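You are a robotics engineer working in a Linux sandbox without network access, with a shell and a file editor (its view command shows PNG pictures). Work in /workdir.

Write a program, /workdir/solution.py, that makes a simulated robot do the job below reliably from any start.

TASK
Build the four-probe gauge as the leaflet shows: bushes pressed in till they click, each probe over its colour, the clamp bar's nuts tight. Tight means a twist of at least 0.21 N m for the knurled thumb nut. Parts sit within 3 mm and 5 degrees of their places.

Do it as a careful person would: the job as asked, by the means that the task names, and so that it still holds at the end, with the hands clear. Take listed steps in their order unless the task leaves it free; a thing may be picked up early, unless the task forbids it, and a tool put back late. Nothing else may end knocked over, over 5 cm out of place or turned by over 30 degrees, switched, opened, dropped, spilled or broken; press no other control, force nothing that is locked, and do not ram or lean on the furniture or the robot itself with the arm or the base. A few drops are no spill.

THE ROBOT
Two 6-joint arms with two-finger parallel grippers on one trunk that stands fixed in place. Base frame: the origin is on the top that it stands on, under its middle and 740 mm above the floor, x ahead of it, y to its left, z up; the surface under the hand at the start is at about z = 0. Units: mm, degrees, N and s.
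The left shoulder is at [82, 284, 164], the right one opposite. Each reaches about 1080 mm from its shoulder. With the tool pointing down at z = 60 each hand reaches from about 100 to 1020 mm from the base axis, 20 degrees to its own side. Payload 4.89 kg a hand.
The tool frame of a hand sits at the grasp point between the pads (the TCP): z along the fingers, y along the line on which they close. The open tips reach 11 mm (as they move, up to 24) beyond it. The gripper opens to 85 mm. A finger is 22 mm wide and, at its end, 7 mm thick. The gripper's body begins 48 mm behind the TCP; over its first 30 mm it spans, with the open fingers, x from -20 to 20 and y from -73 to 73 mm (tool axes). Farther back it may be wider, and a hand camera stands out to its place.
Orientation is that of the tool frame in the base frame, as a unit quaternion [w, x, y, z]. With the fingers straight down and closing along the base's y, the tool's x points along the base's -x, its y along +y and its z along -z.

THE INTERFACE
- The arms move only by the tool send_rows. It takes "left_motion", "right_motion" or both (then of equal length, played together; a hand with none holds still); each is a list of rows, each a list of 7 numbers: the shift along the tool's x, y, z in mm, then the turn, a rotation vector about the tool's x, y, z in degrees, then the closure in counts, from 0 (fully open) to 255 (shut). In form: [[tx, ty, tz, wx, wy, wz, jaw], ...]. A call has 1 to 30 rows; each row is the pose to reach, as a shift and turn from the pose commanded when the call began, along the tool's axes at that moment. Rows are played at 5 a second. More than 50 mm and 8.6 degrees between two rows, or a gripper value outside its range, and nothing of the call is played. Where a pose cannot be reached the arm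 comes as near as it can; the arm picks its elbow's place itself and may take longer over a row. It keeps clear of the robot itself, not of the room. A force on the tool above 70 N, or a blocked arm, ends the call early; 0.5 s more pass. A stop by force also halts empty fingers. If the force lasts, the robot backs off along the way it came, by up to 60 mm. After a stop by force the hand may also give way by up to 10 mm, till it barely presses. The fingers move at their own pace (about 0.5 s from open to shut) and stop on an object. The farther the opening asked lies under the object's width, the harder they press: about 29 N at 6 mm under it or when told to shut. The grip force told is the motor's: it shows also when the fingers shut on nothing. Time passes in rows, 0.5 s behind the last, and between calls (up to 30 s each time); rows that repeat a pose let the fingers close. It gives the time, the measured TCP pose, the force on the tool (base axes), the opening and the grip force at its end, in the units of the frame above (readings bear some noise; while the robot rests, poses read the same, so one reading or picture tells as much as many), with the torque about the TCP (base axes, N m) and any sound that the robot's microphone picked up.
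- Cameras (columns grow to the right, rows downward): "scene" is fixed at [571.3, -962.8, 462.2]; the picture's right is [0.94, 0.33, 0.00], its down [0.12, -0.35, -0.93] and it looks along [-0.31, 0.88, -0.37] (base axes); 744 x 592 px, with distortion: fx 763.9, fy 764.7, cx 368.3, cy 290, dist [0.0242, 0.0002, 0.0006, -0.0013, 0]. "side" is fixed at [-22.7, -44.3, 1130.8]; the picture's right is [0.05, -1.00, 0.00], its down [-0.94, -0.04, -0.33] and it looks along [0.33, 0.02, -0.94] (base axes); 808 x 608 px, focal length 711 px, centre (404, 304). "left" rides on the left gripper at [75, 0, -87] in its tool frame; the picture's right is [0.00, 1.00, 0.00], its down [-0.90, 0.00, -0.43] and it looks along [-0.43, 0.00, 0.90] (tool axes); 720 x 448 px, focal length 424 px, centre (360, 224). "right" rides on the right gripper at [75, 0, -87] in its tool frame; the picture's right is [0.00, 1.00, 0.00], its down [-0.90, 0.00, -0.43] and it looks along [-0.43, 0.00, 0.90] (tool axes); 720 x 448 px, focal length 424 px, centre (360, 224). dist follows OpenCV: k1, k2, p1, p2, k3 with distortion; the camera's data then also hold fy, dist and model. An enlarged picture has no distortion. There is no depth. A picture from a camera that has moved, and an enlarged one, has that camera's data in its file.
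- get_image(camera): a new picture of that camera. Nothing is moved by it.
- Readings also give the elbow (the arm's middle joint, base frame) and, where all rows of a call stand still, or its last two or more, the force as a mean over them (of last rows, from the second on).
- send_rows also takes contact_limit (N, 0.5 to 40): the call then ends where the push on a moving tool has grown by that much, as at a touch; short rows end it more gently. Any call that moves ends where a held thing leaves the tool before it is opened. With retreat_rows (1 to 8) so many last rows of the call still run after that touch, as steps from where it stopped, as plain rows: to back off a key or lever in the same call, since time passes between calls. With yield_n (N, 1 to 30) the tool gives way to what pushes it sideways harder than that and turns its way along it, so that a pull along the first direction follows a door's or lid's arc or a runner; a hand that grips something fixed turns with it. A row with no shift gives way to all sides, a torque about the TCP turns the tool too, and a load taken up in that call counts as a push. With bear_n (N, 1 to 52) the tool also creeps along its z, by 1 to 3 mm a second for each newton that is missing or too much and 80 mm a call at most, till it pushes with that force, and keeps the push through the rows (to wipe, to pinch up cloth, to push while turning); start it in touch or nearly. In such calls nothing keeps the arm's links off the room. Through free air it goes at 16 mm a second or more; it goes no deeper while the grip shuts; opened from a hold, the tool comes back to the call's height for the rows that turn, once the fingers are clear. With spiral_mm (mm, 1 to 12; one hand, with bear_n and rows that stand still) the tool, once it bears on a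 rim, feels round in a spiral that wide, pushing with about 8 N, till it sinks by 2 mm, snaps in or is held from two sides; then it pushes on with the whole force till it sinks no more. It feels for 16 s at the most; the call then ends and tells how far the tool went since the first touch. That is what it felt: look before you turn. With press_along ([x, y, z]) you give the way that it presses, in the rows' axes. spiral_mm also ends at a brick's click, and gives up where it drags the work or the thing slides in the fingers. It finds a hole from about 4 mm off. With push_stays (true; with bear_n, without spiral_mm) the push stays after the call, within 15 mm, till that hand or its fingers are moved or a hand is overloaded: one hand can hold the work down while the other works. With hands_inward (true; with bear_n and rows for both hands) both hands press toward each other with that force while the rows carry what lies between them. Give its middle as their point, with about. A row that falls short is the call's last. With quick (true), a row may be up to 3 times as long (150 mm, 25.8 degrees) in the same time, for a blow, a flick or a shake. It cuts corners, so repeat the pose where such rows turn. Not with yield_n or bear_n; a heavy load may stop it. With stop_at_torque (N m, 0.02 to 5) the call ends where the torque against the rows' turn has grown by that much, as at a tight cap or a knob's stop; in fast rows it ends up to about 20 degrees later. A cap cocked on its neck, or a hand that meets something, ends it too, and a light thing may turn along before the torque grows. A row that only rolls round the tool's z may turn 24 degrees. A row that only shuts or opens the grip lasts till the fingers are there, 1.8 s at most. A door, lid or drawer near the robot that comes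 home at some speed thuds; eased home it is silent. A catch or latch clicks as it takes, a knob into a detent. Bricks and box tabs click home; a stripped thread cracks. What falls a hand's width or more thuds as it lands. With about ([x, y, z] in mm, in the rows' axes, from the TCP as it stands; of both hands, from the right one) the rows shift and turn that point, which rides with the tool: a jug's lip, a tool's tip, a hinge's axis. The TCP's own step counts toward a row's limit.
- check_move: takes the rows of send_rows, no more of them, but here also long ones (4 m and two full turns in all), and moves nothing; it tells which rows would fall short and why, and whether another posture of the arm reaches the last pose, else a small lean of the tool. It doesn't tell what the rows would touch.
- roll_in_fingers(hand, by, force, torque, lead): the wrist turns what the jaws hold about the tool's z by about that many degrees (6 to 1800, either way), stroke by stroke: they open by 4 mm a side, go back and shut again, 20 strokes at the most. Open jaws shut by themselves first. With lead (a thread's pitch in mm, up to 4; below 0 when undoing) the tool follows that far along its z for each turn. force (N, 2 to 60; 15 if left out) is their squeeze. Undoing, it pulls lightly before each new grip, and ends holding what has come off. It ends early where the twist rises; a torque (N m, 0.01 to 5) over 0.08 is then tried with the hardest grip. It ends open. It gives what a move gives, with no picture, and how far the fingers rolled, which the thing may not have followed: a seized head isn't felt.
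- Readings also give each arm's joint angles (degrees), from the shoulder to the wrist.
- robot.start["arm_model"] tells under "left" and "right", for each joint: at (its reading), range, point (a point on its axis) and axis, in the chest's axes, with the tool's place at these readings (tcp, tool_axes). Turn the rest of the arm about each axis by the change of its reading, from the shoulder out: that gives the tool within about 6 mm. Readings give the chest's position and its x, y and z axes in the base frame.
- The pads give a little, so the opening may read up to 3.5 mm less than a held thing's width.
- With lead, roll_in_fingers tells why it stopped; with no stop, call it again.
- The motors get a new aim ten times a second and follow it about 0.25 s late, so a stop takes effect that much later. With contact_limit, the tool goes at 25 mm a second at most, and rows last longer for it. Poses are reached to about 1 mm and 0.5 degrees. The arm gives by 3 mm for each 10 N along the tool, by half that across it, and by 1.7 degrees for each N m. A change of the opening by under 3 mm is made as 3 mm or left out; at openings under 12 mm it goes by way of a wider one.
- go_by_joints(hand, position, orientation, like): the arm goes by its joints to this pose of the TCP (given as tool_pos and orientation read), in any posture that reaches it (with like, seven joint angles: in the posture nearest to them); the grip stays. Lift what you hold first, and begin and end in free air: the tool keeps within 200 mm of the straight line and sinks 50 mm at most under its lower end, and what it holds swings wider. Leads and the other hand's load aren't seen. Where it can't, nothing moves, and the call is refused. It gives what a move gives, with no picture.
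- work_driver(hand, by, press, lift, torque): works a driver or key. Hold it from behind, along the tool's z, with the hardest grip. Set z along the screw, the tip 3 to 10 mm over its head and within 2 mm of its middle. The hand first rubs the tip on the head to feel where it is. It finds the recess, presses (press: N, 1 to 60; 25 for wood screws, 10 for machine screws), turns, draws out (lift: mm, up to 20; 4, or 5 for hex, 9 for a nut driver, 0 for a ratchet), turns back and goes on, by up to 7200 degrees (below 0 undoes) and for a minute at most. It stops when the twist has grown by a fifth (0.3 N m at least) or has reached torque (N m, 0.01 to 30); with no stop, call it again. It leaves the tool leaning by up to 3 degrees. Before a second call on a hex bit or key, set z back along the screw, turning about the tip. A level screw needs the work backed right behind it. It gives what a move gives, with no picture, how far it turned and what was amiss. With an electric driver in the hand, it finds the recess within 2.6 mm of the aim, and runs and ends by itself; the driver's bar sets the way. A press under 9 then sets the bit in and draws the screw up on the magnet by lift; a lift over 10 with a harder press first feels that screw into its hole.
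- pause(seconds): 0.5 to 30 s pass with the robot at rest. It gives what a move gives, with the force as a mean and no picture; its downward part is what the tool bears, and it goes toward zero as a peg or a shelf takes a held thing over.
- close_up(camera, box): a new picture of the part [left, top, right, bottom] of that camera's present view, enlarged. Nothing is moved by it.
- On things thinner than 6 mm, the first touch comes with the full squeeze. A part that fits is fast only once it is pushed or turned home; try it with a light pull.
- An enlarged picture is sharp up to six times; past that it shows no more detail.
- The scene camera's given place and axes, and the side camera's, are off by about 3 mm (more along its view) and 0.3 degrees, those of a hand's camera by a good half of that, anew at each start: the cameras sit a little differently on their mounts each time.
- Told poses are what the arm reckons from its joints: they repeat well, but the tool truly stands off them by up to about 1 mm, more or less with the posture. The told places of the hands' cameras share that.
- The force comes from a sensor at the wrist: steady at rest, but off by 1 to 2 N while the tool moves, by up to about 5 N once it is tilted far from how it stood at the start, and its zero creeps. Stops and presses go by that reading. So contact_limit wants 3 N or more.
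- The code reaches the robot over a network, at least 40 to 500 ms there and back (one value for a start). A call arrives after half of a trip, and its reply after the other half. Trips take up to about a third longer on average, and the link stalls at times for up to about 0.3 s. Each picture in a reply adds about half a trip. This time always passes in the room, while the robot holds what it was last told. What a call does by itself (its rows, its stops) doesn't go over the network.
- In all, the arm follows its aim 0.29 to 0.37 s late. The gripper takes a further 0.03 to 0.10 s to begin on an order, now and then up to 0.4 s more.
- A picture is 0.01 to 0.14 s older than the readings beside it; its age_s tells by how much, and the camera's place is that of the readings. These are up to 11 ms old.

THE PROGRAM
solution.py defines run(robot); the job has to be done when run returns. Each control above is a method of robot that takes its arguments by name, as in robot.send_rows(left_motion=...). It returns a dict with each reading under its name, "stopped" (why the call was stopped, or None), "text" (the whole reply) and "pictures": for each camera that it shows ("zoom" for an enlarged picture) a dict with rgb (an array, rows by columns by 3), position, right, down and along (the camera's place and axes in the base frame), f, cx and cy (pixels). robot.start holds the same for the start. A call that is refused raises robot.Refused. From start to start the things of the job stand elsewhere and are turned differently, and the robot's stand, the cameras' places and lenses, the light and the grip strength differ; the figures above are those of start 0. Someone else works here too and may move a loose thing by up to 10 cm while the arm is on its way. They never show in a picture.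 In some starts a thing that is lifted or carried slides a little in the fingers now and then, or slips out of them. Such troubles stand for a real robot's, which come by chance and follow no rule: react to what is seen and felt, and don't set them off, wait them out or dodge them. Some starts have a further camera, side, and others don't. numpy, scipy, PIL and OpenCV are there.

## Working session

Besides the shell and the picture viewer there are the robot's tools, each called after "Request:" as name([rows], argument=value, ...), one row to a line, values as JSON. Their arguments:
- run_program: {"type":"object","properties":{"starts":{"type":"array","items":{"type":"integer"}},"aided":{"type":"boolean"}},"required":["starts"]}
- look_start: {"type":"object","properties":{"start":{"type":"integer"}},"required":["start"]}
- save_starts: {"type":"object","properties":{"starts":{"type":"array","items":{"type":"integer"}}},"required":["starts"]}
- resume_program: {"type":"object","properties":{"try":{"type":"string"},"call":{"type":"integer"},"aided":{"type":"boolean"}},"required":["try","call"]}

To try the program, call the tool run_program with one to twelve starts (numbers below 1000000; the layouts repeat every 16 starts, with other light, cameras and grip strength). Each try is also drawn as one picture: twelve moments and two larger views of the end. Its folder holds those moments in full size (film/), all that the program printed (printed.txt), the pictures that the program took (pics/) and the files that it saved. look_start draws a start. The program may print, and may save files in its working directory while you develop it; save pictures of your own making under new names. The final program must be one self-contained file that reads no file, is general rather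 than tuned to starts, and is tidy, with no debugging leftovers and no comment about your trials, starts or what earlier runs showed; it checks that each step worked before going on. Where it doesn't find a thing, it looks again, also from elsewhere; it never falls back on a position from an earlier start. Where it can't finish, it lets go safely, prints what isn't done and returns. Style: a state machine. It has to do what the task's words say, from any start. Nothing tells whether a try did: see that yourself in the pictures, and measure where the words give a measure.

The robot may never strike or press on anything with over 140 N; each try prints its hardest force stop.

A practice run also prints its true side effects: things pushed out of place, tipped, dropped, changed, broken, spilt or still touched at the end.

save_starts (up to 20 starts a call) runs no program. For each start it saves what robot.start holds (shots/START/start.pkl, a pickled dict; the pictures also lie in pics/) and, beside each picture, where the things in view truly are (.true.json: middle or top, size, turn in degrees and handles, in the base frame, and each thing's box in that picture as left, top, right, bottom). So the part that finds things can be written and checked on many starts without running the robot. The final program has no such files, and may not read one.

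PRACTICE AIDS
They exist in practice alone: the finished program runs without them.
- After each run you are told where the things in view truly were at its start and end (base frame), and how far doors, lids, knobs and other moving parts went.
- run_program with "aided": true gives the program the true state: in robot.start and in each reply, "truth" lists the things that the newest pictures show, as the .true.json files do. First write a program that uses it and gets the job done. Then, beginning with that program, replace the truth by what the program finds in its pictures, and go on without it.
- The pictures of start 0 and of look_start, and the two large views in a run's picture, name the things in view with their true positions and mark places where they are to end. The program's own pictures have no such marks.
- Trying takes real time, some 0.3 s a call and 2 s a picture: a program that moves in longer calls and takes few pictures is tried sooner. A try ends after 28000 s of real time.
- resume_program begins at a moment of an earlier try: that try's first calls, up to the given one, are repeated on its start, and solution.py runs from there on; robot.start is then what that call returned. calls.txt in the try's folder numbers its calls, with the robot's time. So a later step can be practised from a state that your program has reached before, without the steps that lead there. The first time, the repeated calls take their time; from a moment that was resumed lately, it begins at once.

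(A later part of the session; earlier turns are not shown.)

```bash
cd /workdir && cat src/f_plan.py src/e_motion.py
```

```text
# --------------------------------------------------------------------------------------------
# Planning looks, grasps and placements
# --------------------------------------------------------------------------------------------

RELEASE = 7.0  # How much wider than a part the fingers open to let it go.
HOVER = 45.0


class Slot:
    """A place in the frame for one part.

    The part rests at seat. It enters stroke above that, and may be let go up to drop above it.
    It goes in when it is off by no more than slack. The hand that brings it may lean by up to
    lean and reach below the part's origin by up to overhang. From its seat the part is pressed
    or screwed down by travel, of which it has gone sunk.
    """

    def __init__(self, shape, x, z, stroke, drop, slack, lean, overhang, travel=0.0):
        self.shape, self.seat, self.travel, self.sunk = shape, shift(x, 0, z), travel, 0.0
        self.stroke, self.drop, self.slack, self.lean, self.overhang = stroke, drop, slack, lean, overhang
        self.tried = self.filled = self.jammed = self.done = False
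        self.setbacks = 0

    @property
    def name(self):
        return f"{self.shape.name} at {self.seat[0, 3]:+.0f} mm"


def slots_for(colours):
    """The leaflet's steps, in their order."""
    return ([Slot(BUSH, x, BEAM_TOP + 5.7, 14.8, 8, 1.5, 66, 12, 1.2) for x in HOLES]
            + [Slot(PROBES[colour], x, BUSH_TOP + 9, PROBE_LENGTHS[colour] - 18, 10, 2.2, 66, 17)
               for x, colour in zip(HOLES, colours)]
            + [Slot(BAR, 0, POST_TOP, STUD_TOP - POST_TOP, 0, 1.2, 15, np.inf)]
            + [Slot(NUT, x, STUD_TOP + 3, 6.5, 0, 1.2, 35, 14, 7.5) for x in STUDS])


def squeeze_cost(gap, ample):
    return (np.maximum(ample - gap, 0) / 1.5) ** 2


def swing_cost(arm, poses):
    return np.nan_to_num(np.abs(arm.solve(poses) - arm.angles).max(-1), nan=1e6) / 180


def pinches(part):
    """Ways to pinch a part: line of closing, points that the pads must cover, width, awkwardness."""
    shape, axis = part.shape, part.axis
    if shape is BAR:
        for sign in (-1, 1):
            yield sign * part.pose[:3, 0], carry(part.pose, [(0, -5, 21), (0, 5, 21)]), 50.0, 0
        return
    level = pointing(part.at, axis, np.cross(Z, axis) if abs(axis[2]) < 0.999 else None)
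    for index, (radius, low, high) in enumerate(shape.sections[:1 if shape is NUT else 2]):
        span = np.array([0.3, 0.7]) * min(high - low, 16) + 1.5 * index
        spots = part.at + np.outer(high - span, axis)
        for roll in range(0, 360, 12):
            yield (level @ turn(Z, roll))[:3, 1], spots, 2.0 * radius, 2.5 * index
    if abs(axis[2]) < 0.45:
        ends = part.at + np.outer((shape.tip, shape.top), axis)
        for across in (axis, -axis, unit(axis * (1, 1, 0)), -unit(axis * (1, 1, 0))):
            yield across, ends, np.ptp(part.skin @ across), 2.0
        for sign, roll in itertools.product((-1, 1), range(0, 360, 45) if shape.kind == "probe" else ()):
            rim = carry(level @ turn(Z, roll), [(5.5, 0, -9), (5.5, 0, 9)])
            if rim[:, 2].mean() > part.at[2] - 1:
                yield sign * axis, rim, 18.0, 2.5


def fit_fingers(tool, spots, width, part, fixed, loose, overhang):
    """Where on the pads a part is best taken, and from what opening: cost, pose and opening."""
    offsets = np.array([(x, 0, depth - tip_reach(width)) for x in (-8, -5, -2, 0, 2, 5, 8) for depth in range(2, 13)])
    poses = np.repeat(tool[None], len(offsets), 0)
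    poses[:, :3, 3] = carry(tool, offsets)
    on_pad = carry(inverse(tool), spots) - offsets[:, None]
    cover = np.minimum(PAD_HALF_WIDTH - np.abs(on_pad[..., 0]), tip_reach(width) - on_pad[..., 2]).min(1)
    shut = carry(poses, finger_points(width))
    floor_gap = clearance(fixed, shut, enough=4)
    usable = (cover > (0.8 if width > 30 else -1.2)) & (floor_gap > 0.9) & (clearance(loose, shut, enough=4) > 0)
    spare = overhang + ((shut - part.at) @ part.axis).min(1)
    usable &= (clearance(part.solids, shut, enough=4) > -0.4) & (spare > 0)
    if not usable.any():
        return None
    poses, on_pad, options = poses[usable], on_pad[usable].mean(1), []
    base = (0.45 * np.maximum(4.5 - cover[usable], 0) + 0.4 * np.maximum(2 - floor_gap[usable], 0)
            + 0.15 * np.maximum(4 - spare[usable], 0) + 0.02 * np.abs(on_pad[:, 0]) + 0.02 * (tip_reach(width) - on_pad[:, 2]))
    for side in (2.5, 4.0, 6.5):
        if width + 2 * side <= FULL_OPENING:
            fingers = carry(poses, finger_points(width + 2 * side))
            # A hand is stopped by touch on its way down, so gaps below count less than those beside it.
            gap = np.minimum.reduce([clearance(fixed + loose, fingers + 4 * Z, enough=6),
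                                     clearance(loose, fingers, enough=6) + 2,
                                     clearance(part.solids, fingers + 3 * Z, enough=6), np.full(len(poses), side)])
            costs = np.where((gap > 0.3) & (clearance(fixed + part.solids, fingers, enough=4) > 0.6),
                             base + squeeze_cost(gap, 5), np.inf)
            options.append((costs.min(), poses[costs.argmin()], width + 2 * side))
    best = min(options, key=lambda option: option[0], default=None)
    return best if best and np.isfinite(best[0]) else None


class Planner:
    """Chooses poses that the arms can take without touching anything they should not."""

    def __init__(self, body, bench):
        self.body, self.bench = body, bench

    def viewpoints(self, arm, points, solids, count, distance=0.0):
        """Poses at the travelling level from which a hand sees the points from different sides."""
        target, opening = points.mean(0), arm.opening if arm.load else FULL_OPENING
        poses = np.array([turn(Z, yaw) @ FINGERS_DOWN @ turn(Y, pitch)
                          for yaw in np.arange(0, 360, 20) + self.body.chance.uniform(0, 20) for pitch in (-12, 3, 18)])
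        cameras = poses @ arm.mount
        heights = raised(poses, opening, arm.load)[:, 2, 3] + cameras[:, 2, 3] + 1
        ways = cameras[:, :3, 2]
        eyes = target - ways * np.maximum((heights - target[2]) / -ways[:, 2], distance)[:, None]
        poses[:, :3, 3] = eyes - cameras[:, :3, 3]
        merit = np.array([1 - hidden(solids, eye, points, -0.6).mean() for eye in eyes]) * 2
        merit[self.body.leeway(arm, poses, opening, solids) < 3] = -np.inf
        merit -= 0.4 * swing_cost(arm, poses)
        chosen, apart = [], np.full(len(poses), 48.0)
        while len(chosen) < count and np.isfinite(merit.max()):
            best = np.argmax(merit + apart / 30)
            chosen.append(best)
            apart, merit[best] = np.minimum(apart, angle_between(ways, ways[best])), -np.inf
        rolls = arm.solve(poses[chosen])[:, 5]
        order = np.argsort(rolls * (1 if chosen and arm.angles[5] < rolls.mean() else -1))
        return poses[chosen][order]

    def grasp(self, part, slots, unrest):
        """The best way to take a part: to put it in a slot if that can be, else to lay it out better.

        unrest shuffles the choice, so that a grasp that has failed is not just tried again.
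        """
        body, shape, solids = self.body, part.shape, self.bench.solids(part)
        floor = block(-900, 1200, -1500, 1500, -200, np.clip(part.skin[:, 2].min(), -1, 3))
        near = [solid for solid in solids if solid.distance(part.at) < 130]
        loose = solids_of(other for other in self.bench.loose if other is not part)
        fixed = [floor] + [solid for solid in self.bench.fixed_solids() if solid.distance(part.at) < 130]
        ways = []
        for across, spots, width, awkward in pinches(part):
            aside = abs(90 - angle_between(across, Z))
            for pitch in range(-60, 61, 10) if aside < 30 else ():
                tool = pointing(spots.mean(0), across[2] * across - Z, across) @ turn(Y, pitch)
                lean = angle_between(tool[:3, 2], -part.axis)
                cost = awkward + (aside / 15) ** 2 + (pitch / 50) ** 2
                if not awkward and lean <= slots[0].lean:
                    blind = lean > 22 and tool[:3, 0] @ part.axis > 0 and shape is not BUSH
                    ways.append((cost + (lean / 40) ** 2 + 3 * blind, tool, spots, width, True))
                if shape is not BAR:
                    ways.append((cost + 5, tool, spots, width, False))
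        options = []
        for rank, arm in enumerate(body.nearest_first(part.at)):
            tools = np.array([tool @ shift(0, 0, 5 - tip_reach(width)) for _, tool, _, width, _ in ways])
            for way, leeway in zip(ways, body.leeway(arm, tools, 30, near)):
                if leeway > -6:
                    options.append((way[0] + 0.7 * rank + unrest * body.chance.random(), arm) + way[1:])
        best = None
        for cost, arm, tool, spots, width, direct in sorted(options, key=lambda option: option[0]):
            if best and cost > best.cost:
                break
            fingers = fit_fingers(tool, spots, width, part, fixed, loose, slots[0].overhang if direct else np.inf)
            if not fingers or best and cost + fingers[0] > best.cost:
                continue
            extra, pose, opening = fingers
            across = pose[:3, 1]
            hover = shift(*HOVER * unit(Z - across[2] * across)) @ pose
            load = self.as_held(part, pose)
            leeway = min(body.access(arm, np.array([pose, hover]), opening, solids, load))
            cost += extra + max(6 - leeway, 0) / 6
            if leeway < 0 or best and cost > best.cost:
                continue
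            if self.placement(arm, load, width, slots, solids, 0.7) if direct else self.lay_out(arm, load, width, solids):
                best = SimpleNamespace(cost=cost, arm=arm, pose=pose, hover=hover, opening=opening,
                                       width=width, load=load, direct=direct)
        return best

    @staticmethod
    def as_held(part, tool):
        """The part in the tool's frame, squared up by the pads; a turned part gets the tool's y."""
        load = part.moved(inverse(tool))
        if part.shape is not BAR and abs(load.axis[1]) < 0.5:
            load.pose = pointing(load.at, load.axis * (1, 0, 1), Y)
        return load

    def placement(self, arm, load, width, slots, solids, reserve=0.0):
        """The slot and the turn of the hand in which a held part goes in with the most room."""
        best = None
        for slot in slots:
            yaws = (0, 180) if slot.shape is BAR else range(0, 360, 10)
            seats = np.array([slot.seat @ turn(Z, yaw) for yaw in yaws])
            tools = self.bench.frame.pose @ seats @ inverse(load.pose)
            fingers = carry(tools, np.vstack([finger_points(width), finger_points(width + RELEASE)]))
            drops = np.arange(slot.drop + 5.0)
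            gaps = np.array([clearance(solids, fingers + drop * Z, enough=6) - reserve for drop in drops])
            first = np.argmax(gaps >= 1.5, 0)
            usable = (gaps.max(0) >= 1.5) & (first <= slot.drop)
            if not usable.any():
                continue
            seats, first, gaps = seats[usable], first[usable], gaps[:, usable]
            tools = lifted(tools[usable], drops[first])
            leeway = self.body.access(arm, tools, width + RELEASE, solids, load) - 2 * reserve
            costs = (squeeze_cost(gaps[first + 4, np.arange(len(first))], 5) + 0.1 * first
                     + np.maximum(8 - leeway, 0) / 4 + swing_cost(arm, tools))
            k = np.argmin(np.where(leeway >= 0, costs, np.inf))
            if leeway[k] >= 0 and not (best and best.cost <= costs[k]):
                best = SimpleNamespace(cost=costs[k], slot=slot, seat=seats[k], drop=drops[first[k]])
        return best

    def lay_out(self, arm, load, width, solids):
        """A pose in which to put a held part down on the free table, where it is easy to take."""
        shape, rests = load.shape, []
        for tilt, extra in ((0, 0), (20, 0.5), (90, 4)) if shape is NUT else ((84, 0), (100, 0.5), (114, 1)):
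            tools = np.array([turn(Y, tilt) @ turn(Z, roll) for roll in range(0, 360, 5)]) @ inverse(load.pose)
            tool = tools[tools[:, 2, 2].argmin()]
            points, radii = hand_cover(width + RELEASE, load)
            low = carry(tool, load.skin)[:, 2].min()
            height = max(0.8 - low, (np.where(radii > 0, HAND_GAP + 1, 0.8) + radii - carry(tool, points)[:, 2]).max())
            steep = angle_between(tool[:3, 2], -Z)
            if height + low < 5 and steep < 62:
                rests.append((extra + (steep / 45) ** 2 + (height + low) / 3, lifted(tool, height)))
        if not rests:
            return None
        tool = min(rests, key=lambda rest: rest[0])[1]
        spots = np.array([(x, y, 10.0) for x in range(150, 501, 25) for y in range(-230, 421, 25)])
        robot = TRUNK + [post(*each.shoulder[:2], 120, 0, 200) for each in self.body.arms]
        costs = (np.linalg.norm(spots - arm.pose[:3, 3], axis=1) / 500
                 + np.maximum(110 - clearance(solids + robot, spots[:, None], enough=110), 0) / 15)
        places = np.array([standing(x, y, yaw) for x, y, _ in spots[np.argsort(costs)[:40]] for yaw in range(0, 360, 30)])
        # The part is laid so that the hand can next come at it aslant from its head's end.
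        again = shift(0, 0, 12) @ turn(Y, 0 if shape is NUT else 45) @ FINGERS_DOWN @ shift(0, 0, -15)
        leeway = np.minimum(self.body.access(arm, places @ tool, width + RELEASE, solids, load),
                            self.body.access(arm, places @ again, 40, solids) + 4)
        costs = (np.repeat(np.sort(costs)[:40], 12) + np.maximum(10 - leeway, 0) / 5
                 + 0.5 * swing_cost(arm, places @ tool))
        best = np.argmin(np.where(leeway >= 0, costs, np.inf))
        return SimpleNamespace(pose=places[best] @ tool) if leeway[best] >= 0 else None

    def upright(self, tips, opening, solids, sweep=0):
        """An arm and its pose with the finger tips straight over a point and room to roll by sweep."""
        yaws = np.arange(0, 360, 10)
        poses = np.array([shift(*tips + tip_reach(opening) * Z) @ turn(Z, yaw) @ FINGERS_DOWN for yaw in yaws])
        gaps = clearance(solids, carry(lifted(poses, 4), finger_points(opening)), enough=8)
        options = []
        for arm in self.body.arms:
            leeway = np.minimum(self.body.access(arm, poses, opening, solids), gaps - 2)
            leeway = np.min([np.roll(leeway, k) for k in range(-sweep // 10, sweep // 10 + 1)], 0)
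            away = gap_between(arm.pose, self.body.parking(arm))[0] < 10
            costs = np.where(leeway >= 0, np.maximum(6 - leeway, 0) / 3 + swing_cost(arm, poses) + 3 * away, np.inf)
            options.append((costs.min(), arm, poses[costs.argmin()]))
        cost, arm, pose = min(options, key=lambda option: option[0])
        if not np.isfinite(cost):
            raise Trouble("no hand can come straight over the place")
        return arm, pose
# --------------------------------------------------------------------------------------------
# Moving
# --------------------------------------------------------------------------------------------

LEVEL = 158.0  # Hands travel with their lowest point above this height, clear of all the work.
HAND_GAP, LINK_GAP = 4.0, 24.0


def raised(poses, opening, load=None):
    """Poses moved straight up, as far as needed, to the travelling level."""
    points, radii = hand_cover(opening, load)
    return lifted(poses, np.maximum(LEVEL - (carry(poses, points)[..., 2] - radii).min(-1), 0))


class Body:
    """Both arms: their moves, grips and pictures. One arm works while the other is parked."""

    def __init__(self, robot):
        self.robot, self.sounds = robot, []
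        self.arms = [Arm(name, robot.start) for name in ("left", "right")]
        self.chance = np.random.default_rng(0)

    def other(self, arm):
        return self.arms[arm is self.arms[0]]

    def nearest_first(self, point):
        return sorted(self.arms, key=lambda arm: np.linalg.norm(arm.shoulder - point))

    @staticmethod
    def parking(arm):
        return shift(320, 610 * arm.side, 270) @ FINGERS_DOWN

    def leeway(self, arm, poses, opening, solids, neighbour=None):
        """By how much hand and links keep more than a safe distance; below 0 they do not.

        neighbour are the other arm's joint angles, if it is not parked.
        """
        other, angles = self.other(arm), arm.solve(poses)
        robot = TRUNK + other.solids(other.solve(self.parking(other)) if neighbour is None else neighbour)
        room = solids + [TABLE] + WALL_AND_SHELF
        valid, result = ~np.isnan(angles[..., 0]), np.full(poses.shape[:-2], -np.inf)
        if valid.any():
            middles, radii = hand_spheres(opening, True)
            middles = carry(poses[valid], middles)
            result[valid] = np.minimum.reduce([clearance(room, middles[:, :-2], radii[:-2], 20) - HAND_GAP,
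                                               clearance(robot, middles, radii) - LINK_GAP,
                                               arm.room(angles[valid], room + robot) - LINK_GAP])
        return result

    def access(self, arm, poses, opening, solids, load=None):
        """The least leeway on the way straight down to each pose from the travelling level."""
        tops = raised(poses, opening, load)
        ways = np.stack([poses + share * (tops - poses) for share in (0, 0.2, 0.5, 1)])
        return self.leeway(arm, ways, opening, solids).min(0)

    def call(self, control, **arguments):
        try:
            reply = getattr(self.robot, control)(**arguments)
        except self.robot.Refused as refusal:
            raise Trouble(f"{control} was refused: {refusal}") from None
        for arm in self.arms:
            if arm.name + "_tool_pos" in reply:
                arm.read(reply)
        self.sounds.append(str(reply.get("heard") or ""))
        return reply

    def heard(self, *words):
        """Whether one of these sounds came since this was last asked."""
        sounds, self.sounds = " ".join(self.sounds), []
        return any(word in sounds for word in words)

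    def play(self, arm, poses, **options):
        """Sends one call's rows; gives why it was stopped, if it was."""
        counts = float(np.clip(255 * (1 - arm.jaw / FULL_OPENING), 0, 255))
        rows = [np.concatenate(step_between(arm.commanded, pose)).tolist() + [counts] for pose in poses]
        stopped = self.call("send_rows", **{arm.name + "_motion": rows}, **options)["stopped"]
        arm.commanded = arm.pose if stopped else poses[-1]
        return stopped

    def set_jaw(self, arm, opening):
        arm.jaw = min(opening, FULL_OPENING)
        self.play(arm, [arm.commanded] * 4)

    def glide(self, arm, poses, mm=40.0, degrees=7.2):
        """Follows a path through free air, easing in and out."""
        poses = np.concatenate([[arm.commanded], poses])
        effort = [max(*np.divide(gap_between(a, b), (mm, degrees)), 1e-6) for a, b in zip(poses, poses[1:])]
        effort = np.r_[0, np.cumsum(effort)]
        calls = int(np.ceil(effort[-1] / 24))
        count = int(np.ceil(effort[-1] / calls)) + 2
        pace = np.minimum(1, np.minimum(np.arange(1, count + 1), np.arange(count, 0, -1)) / 3 + 0.17)
        for call in range(calls):
            marks = (call + np.cumsum(pace) / pace.sum()) * effort[-1] / calls
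            places = np.interp(marks, effort, np.arange(len(poses)) * (1 - 1e-9))
            rows = [pose_between(poses[int(place)], poses[int(place) + 1], place % 1) for place in places]
            stopped = self.play(arm, rows + rows[-1:])
            if stopped or np.any(np.greater(gap_between(arm.commanded, arm.pose), (8, 4))):
                arm.commanded = arm.pose
                raise Trouble(f"the {arm.name} arm fell short ({stopped})")
            # Rows count from a pose that is never told, so its estimate follows the readings.
            arm.commanded = pose_between(arm.commanded, arm.pose, 0.3)

    def creep(self, arm, goal, step, limit):
        """Goes straight to the goal by short rows; tells whether a touch ended the move."""
        start = arm.commanded
        poses, way = line_between(start, goal, step, 2.0), goal[:3, 3] - start[:3, 3]
        for first in range(0, len(poses), 30):
            if self.play(arm, poses[first:first + 30], contact_limit=limit):
                on_line = pose_between(start, goal, (arm.pose[:3, 3] - start[:3, 3]) @ way / max(way @ way, 1e-6))
                if np.all(np.less(gap_between(on_line, arm.pose), (3, 2))):
                    arm.commanded = on_line
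                return True
        return False

    def roll(self, arm, degrees, torque, pitch):
        """Turns what is between the fingers along a thread: how many mm, and whether it came tight."""
        reply = self.call("roll_in_fingers", hand=arm.name, by=float(degrees), torque=torque,
                          lead=float(np.copysign(pitch, degrees)))
        arm.commanded, arm.jaw = arm.pose, arm.opening
        rolled = np.copysign(reply["fingers rolled"], degrees)
        return rolled / 360 * pitch, "rose to the torque" in (reply["stopped"] or "")

    def rise(self, arm):
        top = raised(arm.commanded, arm.opening, arm.load)
        if top[2, 3] > arm.commanded[2, 3] + 2:
            self.glide(arm, [top], 25)

    def route(self, arm, goal, opening, solids):
        """A path by the joints from where the arm is to the goal, round whatever is in the way."""
        start, end = arm.solve(arm.commanded), arm.solve(goal)
        if np.isnan(start[0]):
            start = arm.angles.copy()
        start[5] += 360 * np.round((arm.angles[5] - start[5]) / 360)
        neighbour = self.other(arm).angles
        points, radii = hand_cover(opening, arm.load)

        def safety(poses):
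            cover = carry(poses, points)
            return np.minimum.reduce([self.leeway(arm, poses, opening, solids, neighbour),
                                      (cover[..., 2] - radii).min(-1) - LEVEL + 4,
                                      clearance(solids, cover, radii, 20) - 8])

        least = np.clip(safety(np.array([arm.commanded, goal])).min(), -30, 0) - 3
        for spread in np.linspace(0, 1, 250) ** 0.7 if not np.isnan(end[0]) else ():
            bulge = spread * self.chance.normal(size=6) * (35, 25, 30, 45, 30, 40)
            count = int(np.max(np.abs(end - start) + 2 * np.abs(bulge)) / 3) + 3
            shares = np.linspace(0, 1, count)[1:, None]
            poses = arm.skeleton(start + shares * (end - start) + np.sin(np.pi * shares) * bulge)[0]
            if safety(poses).min() > least:
                return poses
        raise Trouble(f"no way is free for the {arm.name} arm")

    def park(self, arm, solids):
        if gap_between(arm.pose, self.parking(arm))[0] > 10:
            self.rise(arm)
            self.glide(arm, self.route(arm, self.parking(arm), arm.opening, solids))

    def travel(self, arm, goal, solids, opening=None):
        """Up to the travelling level, over to the goal and straight down to it."""
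        self.park(self.other(arm), solids)
        self.rise(arm)
        arm.jaw = arm.jaw if opening is None else min(opening, FULL_OPENING)
        opening = arm.opening if arm.load else arm.jaw
        top = raised(goal, opening, arm.load)
        self.glide(arm, self.route(arm, top, opening, solids))
        if top[2, 3] > goal[2, 3] + 0.5:
            self.glide(arm, [goal], 20)

    def look(self, arm, target=None, height=None, at_load=False):
        """A picture from the hand; with height an enlarged one, of so many mm round the target."""
        camera = arm.pose @ arm.mount
        spot = Z * camera[2, 3] / max(-camera[2, 2], 0.6) if target is None else carry(inverse(camera), target)
        if height is None:
            picture = self.call("get_image", camera=arm.name)["pictures"][arm.name]
        else:
            size = arm.picture_size
            half = size / 2 * np.clip(height * arm.focal / spot[2] / size[1], 0.17, 0.95)
            middle = np.clip(spot[:2] / spot[2] * arm.focal + size / 2, half, size - half)
            box = np.round(np.r_[middle - half, middle + half]).astype(int).tolist()
            picture = self.call("close_up", camera=arm.name, box=box)["pictures"]["zoom"]
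        other = self.other(arm)
        own = hand_blinds(arm.opening) + (arm.load.solids if arm.load and not at_load else [])
        blinds = [solid.moved(arm.pose) for solid in own] + arm.solids(arm.angles)[:3]
        return View(picture, arm, blinds + other.solids(other.angles) + TRUNK, spot[2])
```

```bash
cd /workdir && cat src/b_arm.py src/c_models.py
```

```text
# --------------------------------------------------------------------------------------------
# The robot's body
# --------------------------------------------------------------------------------------------

UPPER_ARM, FOREARM, WRIST_SIDE, WRIST_LINK, WRIST_TO_TCP = 425.0, 392.0, 134.0, 100.0, 242.0
FULL_OPENING = 85.0
PAD_HALF_WIDTH, PAD_LENGTH = 11.0, 37.5
FINGERS_DOWN = turn(Y, 180)

TABLE = block(-600, 1200, -1500, 1500, -200, 0)
TRUNK = [post(0, 0, 50, 0, 80, "black"), block(-60, 95, -30, 30, 70, 115, "black"),
         rod((-10, 0, 110), (-220, 0, 900), 35)]
WALL_AND_SHELF = [block(645, 900, -1500, 1500, 0, 1500), block(385, 900, -1500, 1500, 650, 1500),
                  block(0, 330, -1500, 1500, 0, 100).moved(shift(385, 0, 660) @ turn(Y, 28))]


def tip_reach(opening):
    """How far the finger tips stand out beyond the TCP."""
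    return np.sqrt(57.15 ** 2 - (opening / 2 - 5.1) ** 2) - 32.95


def finger_points(opening):
    """Points on the skin of both fingers, in the tool frame."""
    profile = ((0, 7.5), (3, 8.7), (6, 10.6), (9, 13), (15, 13), (22, 13), (29, 13), (36, 14))
    return np.array([(x, side * (opening / 2 + out), tip_reach(opening) - height)
                     for side in (-1, 1) for height, thickness in profile for out in (0, thickness)
                     for x in np.linspace(-PAD_HALF_WIDTH, PAD_HALF_WIDTH, 5)])


def hand_spheres(opening, fingers=False):
    """Middles and radii of spheres that cover the hand, or that behind its fingers, in the tool frame."""
    g, top = opening / 2, tip_reach(opening) - PAD_LENGTH
    links = [(g + 6, top - 14, 15), (g + 18, top - 15, 15), (g / 2 + 34, top / 2 - 42, 20),
             (g / 2 + 12, top / 2 - 42, 20), (52, -72, 22), (20, -72, 24)]
    balls = [(0, side * y, z, r) for side in (-1, 1) for y, z, r in links]
    balls += [(0, 0, z, 41) for z in (-110, -135, -160, -185)]
    balls += [(84, 0, -97, 24), (58, 0, -112, 16), (-44, 0, -108, 20), (-44, 0, -90, 20)]
    balls = np.array(balls + [(0, side * (g + 5), 10, 30) for side in (-1, 1) if fingers], float)
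    return balls[:, :3], balls[:, 3]


def hand_cover(opening, load=None):
    """Spheres and points for the whole hand, with the fingers open or shut, and for what it holds."""
    middles, radii = hand_spheres(opening)
    points = np.vstack([finger_points(opening), finger_points(10)] + ([load.skin] if load else []))
    return np.vstack([middles, points]), np.r_[radii, np.zeros(len(points))]


def hand_blinds(opening):
    """Solids for the parts of the hand that stand in its own camera's view."""
    g, tip = opening / 2, tip_reach(opening)
    blinds = [block(-38, 38, -45, 45, -200, -72)]
    for s in (-1, 1):
        blinds += [block(-11, 11, s * g, s * (g + 7.5), tip - 39, tip),
                   block(-8, 8, s * (g + 6), s * (g + 14), tip - 39, tip - 2),
                   block(-20, 20, s * (g - 6), s * (g + 34), -75, tip - 38)]
    return blinds


class Arm:
    """Kinematics and the known state of one arm."""

    # Each link runs between two joints of the skeleton and is covered by so many spheres.
    LINKS = ((0, 1, 66, 3), (1, 2, 62, 4), (3, 4, 54, 9), (5, 6, 60, 4), (7, 8, 44, 10),
             (9, 10, 42, 5), (11, 12, 42, 4), (13, 14, 42, 4))
    RADII = np.concatenate([[radius] * count for _, _, radius, count in LINKS]).astype(float)
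    ROOT, FORE, WRIST = slice(0, 16), slice(20, 28), slice(30, None)

    def __init__(self, name, start):
        model = start["arm_model"][name]
        self.name, self.side = name, 1.0 if name == "left" else -1.0
        self.shoulder = np.add(model["point"][0], start["chest position"])
        self.limits = np.array(model["range"], float)[[0, 1, 3, 4, 5, 6]] + [6, -6]
        self.limits[1, 0], self.limits[4] = -50, (22, 158)
        self.read(start)
        self.commanded, self.jaw, self.load = self.pose, FULL_OPENING, None
        picture = start["pictures"][name]
        camera = shift(*picture["position"])
        camera[:3, :3] = Rotation.from_matrix(
            np.column_stack([picture[key] for key in ("right", "down", "along")])).as_matrix()
        self.mount = inverse(self.pose) @ camera
        self.focal, self.picture_size = picture["f"], np.array(picture["rgb"].shape[1::-1])
        self.white = None

    def read(self, reply):
        w, x, y, z = reply[self.name + "_orientation"]
        self.pose = shift(*reply[self.name + "_tool_pos"])
        self.pose[:3, :3] = Rotation.from_quat([x, y, z, w]).as_matrix()
        self.angles = np.array(reply[self.name + "_joint angles"], float)[[0, 1, 3, 4, 5, 6]]
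        self.opening = reply[self.name + "_finger_gap"]
        self.squeeze = reply[self.name + "_finger_force"]

    def solve(self, poses):
        """Joint angles for tool poses; NaN where the arm cannot take the pose."""
        s, z = self.side, poses[..., :3, 2]
        wrist = poses[..., :3, 3] - WRIST_TO_TCP * z - self.shoulder
        with np.errstate(invalid="ignore"):
            swing = np.arctan2(wrist[..., 1], wrist[..., 0]) + s * np.arcsin(
                WRIST_SIDE / np.hypot(wrist[..., 0], wrist[..., 1]))
            ahead = np.stack([np.cos(swing), np.sin(swing), 0 * swing], -1)
            across = np.cross(Z, ahead)
            link = unit(np.cross(z, across))
            end = wrist - WRIST_LINK * link
            out, up = np.sum(end * ahead, -1), end[..., 2]
            far = np.hypot(out, up)
            elbow = np.pi - np.arccos((UPPER_ARM ** 2 + FOREARM ** 2 - far ** 2) / (2 * UPPER_ARM * FOREARM))
            lift = np.arctan2(out, up) - np.arccos(
                (UPPER_ARM ** 2 + far ** 2 - FOREARM ** 2) / (2 * UPPER_ARM * far))
            bend = lift + elbow + np.arctan2(link[..., 2], np.sum(link * ahead, -1))
            twist = np.arccos(-s * np.sum(z * across, -1))
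            roll = s * np.arctan2(-np.sum(poses[..., :3, 1] * link, -1), -np.sum(poses[..., :3, 0] * link, -1))
            angles = np.degrees(np.stack([-s * swing, lift, elbow, bend, twist, roll], -1))
            angles[..., 3] = (angles[..., 3] + 80) % 360 - 80
            within = np.all((angles > self.limits[:, 0]) & (angles < self.limits[:, 1]), -1)
        return np.where(within[..., None], angles, np.nan)

    def skeleton(self, angles):
        """The tool's pose and the ends of the links for joint angles."""
        s, (swing, lift, elbow, bend, twist, roll) = self.side, np.moveaxis(np.radians(angles)[..., None], -2, 0)
        ahead = np.cos(swing) * X - s * np.sin(swing) * Y
        across = np.cross(Z, ahead)
        inward = -s * across
        knee = self.shoulder + UPPER_ARM * (np.sin(lift) * ahead + np.cos(lift) * Z)
        end = knee + FOREARM * (np.sin(lift + elbow) * ahead + np.cos(lift + elbow) * Z)
        link = np.cos(bend - lift - elbow) * ahead + np.sin(bend - lift - elbow) * Z
        wrist = end + WRIST_SIDE * inward + WRIST_LINK * link
        z = np.cos(twist) * inward + np.sin(twist) * np.cross(across, link)
        x = -np.cos(roll) * link + np.sin(s * roll) * np.cross(z, link)
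        pose = np.zeros(x.shape[:-1] + (4, 4))
        pose[..., :3, :] = np.stack([x, np.cross(z, x), z, wrist + WRIST_TO_TCP * z], -1)
        pose[..., 3, 3] = 1
        root = self.shoulder + 0 * x
        joints = [root - 120 * Z, root + 10 * Z, root + 150 * inward, root + 138 * inward, knee + 138 * inward,
                  knee + 150 * inward, knee + 10 * inward, knee + 7 * inward, end + 7 * inward,
                  end - 15 * inward, end + WRIST_SIDE * inward, wrist - 122 * link, wrist,
                  wrist - 20 * z, wrist + 80 * z]
        return pose, joints

    def spheres(self, angles):
        """The tool's pose and the middles of the spheres that cover the links."""
        pose, joints = self.skeleton(angles)
        middles = [joints[a] + share * (joints[b] - joints[a])
                   for a, b, _, count in self.LINKS for share in np.linspace(0, 1, count)]
        return pose, np.stack(middles, -2)

    def solids(self, angles):
        """The links and the hand at these joint angles."""
        pose, joints = self.skeleton(angles)
        solids = []
        for a, b, radius, _ in self.LINKS:
            beyond = 0.9 * radius * unit(joints[b] - joints[a])
            solids.append(rod(joints[a] - beyond, joints[b] + beyond, radius))
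        hand = [block(-22, 22, -75, 75, -100, 24), block(-58, 104, -40, 40, -200, -78)]
        return solids + [solid.moved(pose) for solid in hand]

    def room(self, angles, solids):
        """Least gap between the links and the solids, or between the hand and the arm itself."""
        pose, middles = self.spheres(angles)
        gap = clearance(solids, middles[..., 8:, :], self.RADII[8:])
        hand, hand_radii = hand_spheres(FULL_OPENING / 2, True)
        hand = carry(pose, hand)
        for near, near_radii, far in ((hand, hand_radii, self.ROOT), (hand, hand_radii, self.FORE),
                                      (middles[..., self.WRIST, :], self.RADII[self.WRIST], self.ROOT)):
            apart = np.linalg.norm(near[..., :, None, :] - middles[..., None, far, :], axis=-1)
            gap = np.minimum(gap, (apart - near_radii[:, None] - self.RADII[far]).min((-1, -2)))
        return gap


# --------------------------------------------------------------------------------------------
# Models of the things
# --------------------------------------------------------------------------------------------

BASE_TOP, BEAM_TOP, POST_TOP, STUD_TOP = 12.0, 72.0, 112.0, 134.0
HOLES, STUDS = (-60.0, -20.0, 20.0, 60.0), (-102.0, 102.0)
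BOARD_TOP, BUSH_TOP, THREAD_PITCH = 8.0, 81.0, 1.25
LYING_HEAD = 9.8  # The height of a probe's head when it lies on the table.
PROBE_LENGTHS = {"red": 62.0, "yellow": 80.0, "green": 68.0, "blue": 74.0}


def lathe(x, y, *rings):
    """Points on rings, each given as (radius, z), round an upright axis."""
    return np.vstack([circle(x, y, radius, z)[1:] for radius, z in rings])


def segment(a, b):
    return np.linspace(a, b, int(np.linalg.norm(np.subtract(b, a)) / 4) + 2)


def sides(x0, x1, y0, y1, z, corner=4.0):
    """The four sides of a level rectangle, without its corners."""
    return ([segment((x0 + corner, y, z), (x1 - corner, y, z)) for y in (y0, y1)]
            + [segment((x, y0 + corner, z), (x, y1 - corner, z)) for x in (x0, x1)])


def slab(half_x, half_y, z0, z1, corner):
    """Points that span a level slab with rounded corners."""
    return np.vstack([lathe(sx * (half_x - corner), sy * (half_y - corner), (corner, z0), (corner, z1))
                      for sx in (-1, 1) for sy in (-1, 1)])


class Shape:
    """What a thing is made of and what shows of it, in its own frame.

    bodies are (colour, points): convex pieces whose outlines show. edges are lines that show.
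    marks are (colour, z, rectangles with weights): a coarse top view by which to find the thing.
    """

    def __init__(self, name, solids, bodies=(), edges=(), marks=()):
        self.name, self.solids, self.bodies, self.edges, self.marks = name, solids, bodies, edges, marks

    def skin(self):
        return np.vstack([solid.skin() for solid in self.solids])


class Part(Shape):
    """A small turned part. Its z runs from the tip to the head, its origin is mid-head.

    sections are (radius, z0, z1), the head first; a bore shows as a ring on an end face.
    """

    def __init__(self, name, colour, sections, bodies, bores=()):
        super().__init__(name, [post(0, 0, *section) for section in sections], bodies,
                         [circle(0, 0, radius, z) for radius, z in bores])
        self.kind, self.colour, self.sections = name.split()[-1], colour, sections
        self.tip, self.top = sections[-1][1], sections[0][2]


def probe_shape(colour):
    tip = 9 - PROBE_LENGTHS[colour]
    return Part(f"{colour} probe", colour, [(9, -9, 9), (4, tip, -9)],
                [(colour, lathe(0, 0, (8.2, -9), (9, -8.2), (9, 8), (8, 9))),
                 (None, lathe(0, 0, (1.5, tip), (4, tip + 6), (4, -9)))])


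BUSH = Part("bush", "brass", [(11, -4.5, 4.5), (7, -20.5, -4.5)],
            [("brass", lathe(0, 0, (11, -4.5), (11, 3.9), (10.4, 4.5))),
             ("brass", lathe(0, 0, (6, -20.5), (7, -19.5), (7, -4.5)))])
NUT = Part("nut", "black", [(14, -5.5, 5.5), (9, -9.5, -5.5)],
           [("black", lathe(0, 0, (13.5, -5.5), (13.9, -5.1), (13.9, 5.1), (13.5, 5.5))),
            ("black", lathe(0, 0, (9, -9.5), (9, -5.5)))],
           bores=[(4.3, -9.5), (4.3, 5.5)])
PROBES = {colour: probe_shape(colour) for colour in PROBE_LENGTHS}

BAR = Shape("clamp bar", [block(-116, 116, -13, 13, 0, 8, "red"), block(-25, 25, -11, 11, 8, 34)],
            [("red", slab(116, 13, 0, 8, 4))], [circle(x, 0, 4.6, 8) for x in STUDS],
            [("red", 28, [(-1, -128, 128, -25, 25), (2, -116, -30, -13, 13), (2, 30, 116, -13, 13)])])

FRAME = Shape(
    "frame",
    [block(-125, 125, -45, 45, 0, BASE_TOP), block(-117, 117, -22, 22, 50, BEAM_TOP)]
    + [block(x - 11, x + 11, -18, 18, BASE_TOP, 50) for x in (-100, 100)]
    + [post(x, 0, 8, BEAM_TOP, POST_TOP) for x in STUDS] + [post(x, 0, 4, POST_TOP, STUD_TOP) for x in STUDS],
    [("base", slab(125, 45, 0, BASE_TOP, 6))]
    + [(None, lathe(x, 0, (8, BEAM_TOP), (8, POST_TOP))) for x in STUDS]
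    + [(None, lathe(x, 0, (4, POST_TOP), (4, STUD_TOP - 1), (3, STUD_TOP))) for x in STUDS],
    sides(-117, 117, -22, 22, BEAM_TOP) + sides(-117, 117, -22, 22, 50)
    + [circle(x, 0, 8.3, BEAM_TOP) for x in HOLES],
    [("base", BASE_TOP, [(-1, -140, 140, -60, 60), (1, -125, 125, -45, 45),
                         (2, -125, 125, -45, -20), (2, -125, 125, 20, 45)])])

BUSH_BOARD = Shape(
    "bush board",
    [block(-105, 105, -90, 90, 0, BOARD_TOP), block(-92, 92, 29, 61, BOARD_TOP, 34),
     block(-92, 92, -56, -24, BOARD_TOP, 22)],
    [("board", slab(105, 90, 0, BOARD_TOP, 8))],
    sides(-92, 92, 29, 61, 34) + sides(-92, 92, -56, -24, 22)
    + [circle(x, 45, 4.8, 34, 12) for x in (-72, -24, 24, 72)]
    + [circle(x, -40, 7.5, 22, 16) for x in (-72, -24, 24, 72)],
    [("board", BOARD_TOP, [(-0.3, -120, 120, -105, 105), (0.6, -105, 105, -90, 90)]),
     ("dark", 34, [(-1, -102, 102, 14, 76), (3, -92, 92, 29, 61)]),
     ("dark", 22, [(-1, -102, 102, -71, -9), (3, -92, 92, -56, -24)])])

BAR_BOARD = Shape(
    "bar board",
    [block(-125, 125, -90, 90, 0, BOARD_TOP)] + [block(x - 6, x + 6, 15, 75, BOARD_TOP, 20) for x in (-70, 70)],
    [("board", slab(125, 90, 0, BOARD_TOP, 8))],
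    sides(-76, -64, 15, 75, 20, 1) + sides(64, 76, 15, 75, 20, 1),
    [("board", BOARD_TOP, [(-1, -140, 140, -105, 105), (2, -125, 125, -90, 90)]),
     ("dark", 20, [(8, -76, -64, 15, 75), (8, 64, 76, 15, 75), (-2, -85, 85, -90, 0)])])

LEAFLET_FACE = shift(0, -96, 0) @ turn(X, 62)
LEAFLET = Shape(
    "leaflet",
    [block(-210, 210, 0, 300, -120, 2).moved(LEAFLET_FACE)], [],
    [carry(LEAFLET_FACE, edge) for edge in sides(-210, 210, 0, 300, 2)],
    [("line", 3, [(-1, -250, 250, -116, -92), (3, -210, 210, -100, -92)]),
     ("line", 50, [(-0.15, -250, 250, -90, -40), (0.3, -210, 210, -90, -40)]),
     ("base", 42, [(-0.3, 40, 240, -105, -45), (1.0, 65, 200, -88, -62)])])


class Thing:
    """A shape at a pose."""

    def __init__(self, shape, pose):
        self.shape, self.pose = shape, pose

    @property
    def at(self):
        return self.pose[:3, 3]

    @property
    def axis(self):
        return self.pose[:3, 2]

    @property
    def solids(self):
        return [solid.moved(self.pose) for solid in self.shape.solids]

    @property
    def skin(self):
        return carry(self.pose, self.shape.skin)

    def moved(self, pose):
        return Thing(self.shape, pose @ self.pose)


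def solids_of(things):
    return [solid for thing in things for solid in thing.solids]
```

```bash
cd /workdir && grep -n "^\[ 42[3-9]\|^\[ 43[0-5]" runs/016_start8/log.txt | cut -c1-600; cat dev/rep.py; cat dev/devwrap.py
```

```text
278:[ 425   822s]       fit pick q 0.89 moved [0.3 0.2 0.4] 1.3deg red probe [447.6 213.6  15.8] tilt 84 (err [ 0.2  0.4 -1.6] true tilt 83)
279:[ 427   826s]     send_rows left {'contact_limit': 6} [448.3, 234.8, 24.9] F [1.0, 0.3, -0.2] gap 76.4 0.1  
280:[ 428   827s]     send_rows left {} [448.1, 234.6, 26.5] F [0.9, -0.5, 1.1] gap 62.0 23.7 STOP stopped in row 1 (left hand): the force on the tool passed its limit at 70 N (the readings are from after the stop); the commanded pose is now the mea 
281:[ 429   830s]     send_rows left {'contact_limit': 25} [447.5, 234.9, 66.4] F [0.7, 0.1, -0.8] gap 62.0 32.4  
282:[ 430   833s] STATE lay_out red probe at -60 mm
283:[ 433   844s]     send_rows left {'contact_limit': 5} [141.8, 211.4, 27.8] F [0.8, -0.5, -0.5] gap 62.0 31.8  
"""offline access to recorded runs: job,R=snap(run,prefix)"""
import glob,sys,os,time,pickle
_cwd=os.getcwd(); os.makedirs('/tmp/rep',exist_ok=True)
for f in sorted(glob.glob('/workdir/src/*.py')): exec(compile(open(f).read(),f,'exec'))
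exec(compile(open('/workdir/dev/devwrap.py').read().replace("open('log.txt', 'w', buffering=1)","sys.stdout"),'devwrap','exec'))
DEV['replay']=True
_lib=open('/workdir/dev/lib.py').read(); exec('def draw'+_lib.split('def draw')[1])
def grid(ims,cols,scale=1):
    ims=[cv2.resize(i,None,fx=scale,fy=scale,interpolation=cv2.INTER_AREA) for i in ims]
    H=max(i.shape[0] for i in ims);W=max(i.shape[1] for i in ims); M=np.zeros((-(-len(ims)//cols)*H,cols*W,3),np.uint8)
    for k,i in enumerate(ims): M[k//cols*H:k//cols*H+i.shape[0],k%cols*W:k%cols*W+i.shape[1]]=i
    return M
def calls(run):
    out=[]; f=open(f'/workdir/runs/{run}/calls.pkl','rb')
    try:
        while 1: out.append(pickle.load(f))
    except EOFError: return out
class Diverged(Exception): pass
class Replay(Rec):
    class Refused(Exception): pass
    def __init__(s,run,n):
        s.start=pickle.load(open(f'/workdir/runs/{run}/start.pkl','rb')); s.calls=calls(run); s.n=n
        first=int(os.path.basename(sorted(glob.glob(f'/workdir/runs/{run}/state_*'))[0])[6:10]); s.n-=first
        for c in s.calls[:s.n]:
            if c[2].get('truth') and c[2]['pictures']: DEV['truth']=c[2]['truth']
    def __getattr__(s,name):
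        def f(**kw):
            if s.n>=len(s.calls) or s.calls[s.n][0]!=name: raise Diverged(name)
            r=dict(s.calls[s.n][2]); s.n+=1
            r['pictures']={c:dict(p,rgb=cv2.imdecode(p['rgb'],1)) for c,p in r['pictures'].items()}
            if r.get('truth') and r['pictures']: DEV['truth']=r['truth']
            return r
        return f
def snap(run,prefix):
    f=sorted(glob.glob(f'/workdir/runs/{run}/state_*{prefix}*'))[0]
    R=Replay(run,int(os.path.basename(f)[6:10])); return load_job(f,R),R
def recorded_views(job,R,until):
    """the views that were taken between the snapshot and call number `until` (count from the snapshot)"""
    views=[]
    for name,kw,r in R.calls[R.n:R.n+until]:
        if name in('get_image','close_up'):
            arm=next(a for a in job.body.arms if a.name==kw['camera']); o=job.body.other(arm); p=list(r['pictures'].values())[0]
            c=arm.pose@arm.mount
            views.append(View(dict(p,rgb=cv2.imdecode(p['rgb'],1)),arm,[s.moved(arm.pose) for s in hand_blinds(arm.opening)]+arm.solids(arm.angles)[:3]+o.solids(o.angles)+TRUNK,(c[2,3]-20)/max(-c[2,2],.6)))
            if r.get('truth'): DEV['truth']=r['truth']
        else:
            for a in job.body.arms: a.read(r)
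    return views


# ================= development wrapper =================
import pickle, time, os, sys
np.set_printoptions(precision=2, suppress=True, linewidth=200)
DEV = dict(calls=[], t0=time.time(), states=0, truth=[], fits=0)
LOG = open('log.txt', 'w', buffering=1)
def log(*a): print(f"[{len(DEV['calls'])+DEV.get('base',0):4d} {time.time()-DEV['t0']:5.0f}s]", *a, file=LOG)
def _named():
    d = {n: globals()[n] for n in ('BUSH', 'NUT', 'BAR', 'FRAME', 'BUSH_BOARD', 'BAR_BOARD', 'LEAFLET')}
    d.update({'P' + c: p for c, p in PROBES.items()})
    d.update({n: globals()[n] for n in ('Job', 'Body', 'Bench', 'Planner', 'Arm', 'Slot', 'Thing', 'View', 'Solid', 'State')})
    return d
class _P(pickle.Pickler):
    def persistent_id(self, o):
        if isinstance(o, Rec): return 'robot'
        if isinstance(o, (Shape, type)):
            for n, v in _named().items():
                if v is o: return n
class _U(pickle.Unpickler):
    def persistent_load(self, n): return self.robot if n == 'robot' else _named()[n]
def _vget(self):
    d = dict(self.__dict__); d['maps'] = {}; d['rgb'] = d['rgb'].astype(np.float16); return d
def _vset(self, d): self.__dict__.update(d); self.rgb = self.rgb.astype(np.float32)
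View.__getstate__, View.__setstate__ = _vget, _vset
Solid.colour = None
def load_job(f, robot):
    u = _U(open(f, 'rb')); u.robot = robot; job = u.load(); old = job.bench.slots
    if old:
        for a, b in zip(old, slots_for([s.shape.colour for s in old[4:8]])):
            keep = {k: getattr(a, k) for k in ('filled', 'done', 'setbacks', 'sunk', 'tried', 'jammed') if hasattr(a, k)}
            a.__dict__.update(b.__dict__); a.__dict__.update(keep)
    for k, v in vars(Job(robot)).items(): job.__dict__.setdefault(k, v)
    return job
class Rec:
    def __init__(self, robot): self.r, self.start, self.Refused = robot, robot.start, robot.Refused
    def __getattr__(self, name):
        def f(**kw):
            r = getattr(self.r, name)(**kw)
            keep = {k: v for k, v in r.items() if k != 'pictures'}
            keep['pictures'] = {c: dict(p, rgb=cv2.imencode('.png', np.ascontiguousarray(p['rgb']))[1]) for c, p in (r.get('pictures') or {}).items()}
            DEV['calls'].append(name)
            with open('calls.pkl', 'ab') as o: pickle.dump((name, kw, keep), o)
            if r.get('truth') and r.get('pictures'): DEV['truth'] = r['truth']
            if name not in ('get_image', 'close_up'):
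                h = kw.get('hand') or ('left' if 'left_motion' in kw else 'right')
                o = {k: v for k, v in kw.items() if not k.endswith('motion')}
                if o or r['stopped'] or r.get('heard') or VERBOSE:
                    log('   ', name, h, o, r[h + '_tool_pos'], 'F', r[h + '_wrist_force'], 'gap', r[h + '_finger_gap'], r[h + '_finger_force'], 'STOP ' + r['stopped'][:150] if r['stopped'] else '', 'HEARD ' + str(r.get('heard')) if r.get('heard') else '')
                if name == 'roll_in_fingers': log('       rolled', r.get('fingers rolled'), r.get('strokes'))
            for k in r:
                if 'leant' in k and k not in DEV: DEV[k] = 1; log('!!!', k)
            return r
        return f
VERBOSE = False
NAMES = {'bush': 'brass guide bush', 'nut': 'knurled thumb nut', 'clamp bar': 'red clamp bar', 'frame': 'gauge frame', 'bar board': 'clamp bar board'}
def vs_truth(th):
    sh = th.shape; c = carry(th.pose, (sh.skin.min(0) + sh.skin.max(0)) / 2); name = NAMES.get(sh.name, sh.name.replace('probe', 'gauge probe'))
    t = min([t for t in DEV['truth'] if t['name'] == name], key=lambda t: np.linalg.norm(c - t['centre']), default=None)
    s = f"{sh.name} {th.at.round(1)} tilt {angle_between(th.axis, Z):.0f}"
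    return s + (f" (err {(c - t['centre']).round(1)} true tilt {t['tilt']})" if t else '')
def _wrap(owner, name, after):
    f = getattr(owner, name)
    def g(*a, **k):
        t = time.time(); r = f(*a, **k); after(a, r, time.time() - t); return r
    setattr(owner, name, g)
_fit = fit
def fit(thing, views, solids, doubt, *a, **k):
    p = thing.pose; r = _fit(thing, views, solids, doubt, *a, **k)
    DEV['last'] = (thing, r)
    if sys._getframe(1).f_code.co_name in ('refit', 'pick', 'depth_in', 'calibrate'):
        log('      fit', sys._getframe(1).f_code.co_name, f'q {r:.2f} moved', (thing.at - p[:3, 3]).round(1), f'{gap_between(p, thing.pose)[1]:.1f}deg', vs_truth(thing))
    if sys._getframe(1).f_code.co_name == 'measure_load': DEV.setdefault('loadq', []).append(round(float(r), 2))
    return r
_fp = fit_part
def fit_part(*a):
    r = _fp(*a)
    if r[1] and r[0] > 0.25: log(f'      part {r[0]:.2f}', vs_truth(r[1]))
    return r
def _g(a, r, t):
    log(f'      grasp {t:.1f}s', r and f"{r.arm.name} cost {r.cost:.1f} direct {r.direct} w {r.width:.1f} open {r.opening:.1f} tilt {angle_between(r.pose[:3,2],-Z):.0f} lean {angle_between(r.load.axis,-Z):.0f} camside {r.load.axis[0]<0} at {r.load.at} tcp {r.pose[:3,3]}")
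_wrap(Planner, 'grasp', _g)
def _m(a, r, t):
    L = a[1].load; log('      load', L.at, 'axis', L.axis, f'lean {angle_between(L.axis,-Z):.1f}', DEV.pop('loadq', ''), vs_truth(L.moved(a[1].pose)))
_wrap(Job, 'measure_load', _m)
def _state(name):
    f = getattr(Job, name)
    def g(self):
        n = len(DEV['calls']) + DEV.get('base', 0)
        log('STATE', name, self.slot and self.slot.name)
        if name not in ('choose',) and not DEV.get('replay'):
            with open(f'state_{n:04d}_{name}.pkl', 'wb') as o: _P(o).dump(self)
        try: r = f(self)
        except Trouble as e: log('TROUBLE', e); raise
        if name == 'calibrate': log('mounts', [a.mount[:3, 3] for a in self.body.arms], [s.name for s in self.bench.slots[4:8]])
        if STOP and STOP(self, name, r): return None
        return r
    setattr(Job, name, g)
for _s in State: _state(_s.name.lower())
STOP = RESUME = None
def run(robot):
    rec = Rec(robot)
    if RESUME: rec.start = pickle.load(open(os.path.dirname(RESUME) + '/start.pkl', 'rb'))
    pickle.dump({k: v for k, v in rec.start.items()}, open('start.pkl', 'wb'))
    try:
        if RESUME:
            job = load_job(RESUME, rec); n, name = os.path.basename(RESUME)[6:-4].split('_', 1); DEV['base'] = int(n)
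            job.run(State[name.upper()])
        else:
            job = Job(rec); job.run()
    except Exception as e:
        import traceback; log('CRASH', traceback.format_exc()); print('CRASH', repr(e)[:200]); raise SystemExit(1)
    print(f"calls {len(DEV['calls'])}, setbacks {job.setbacks}, real {time.time()-DEV['t0']:.0f}s")
```

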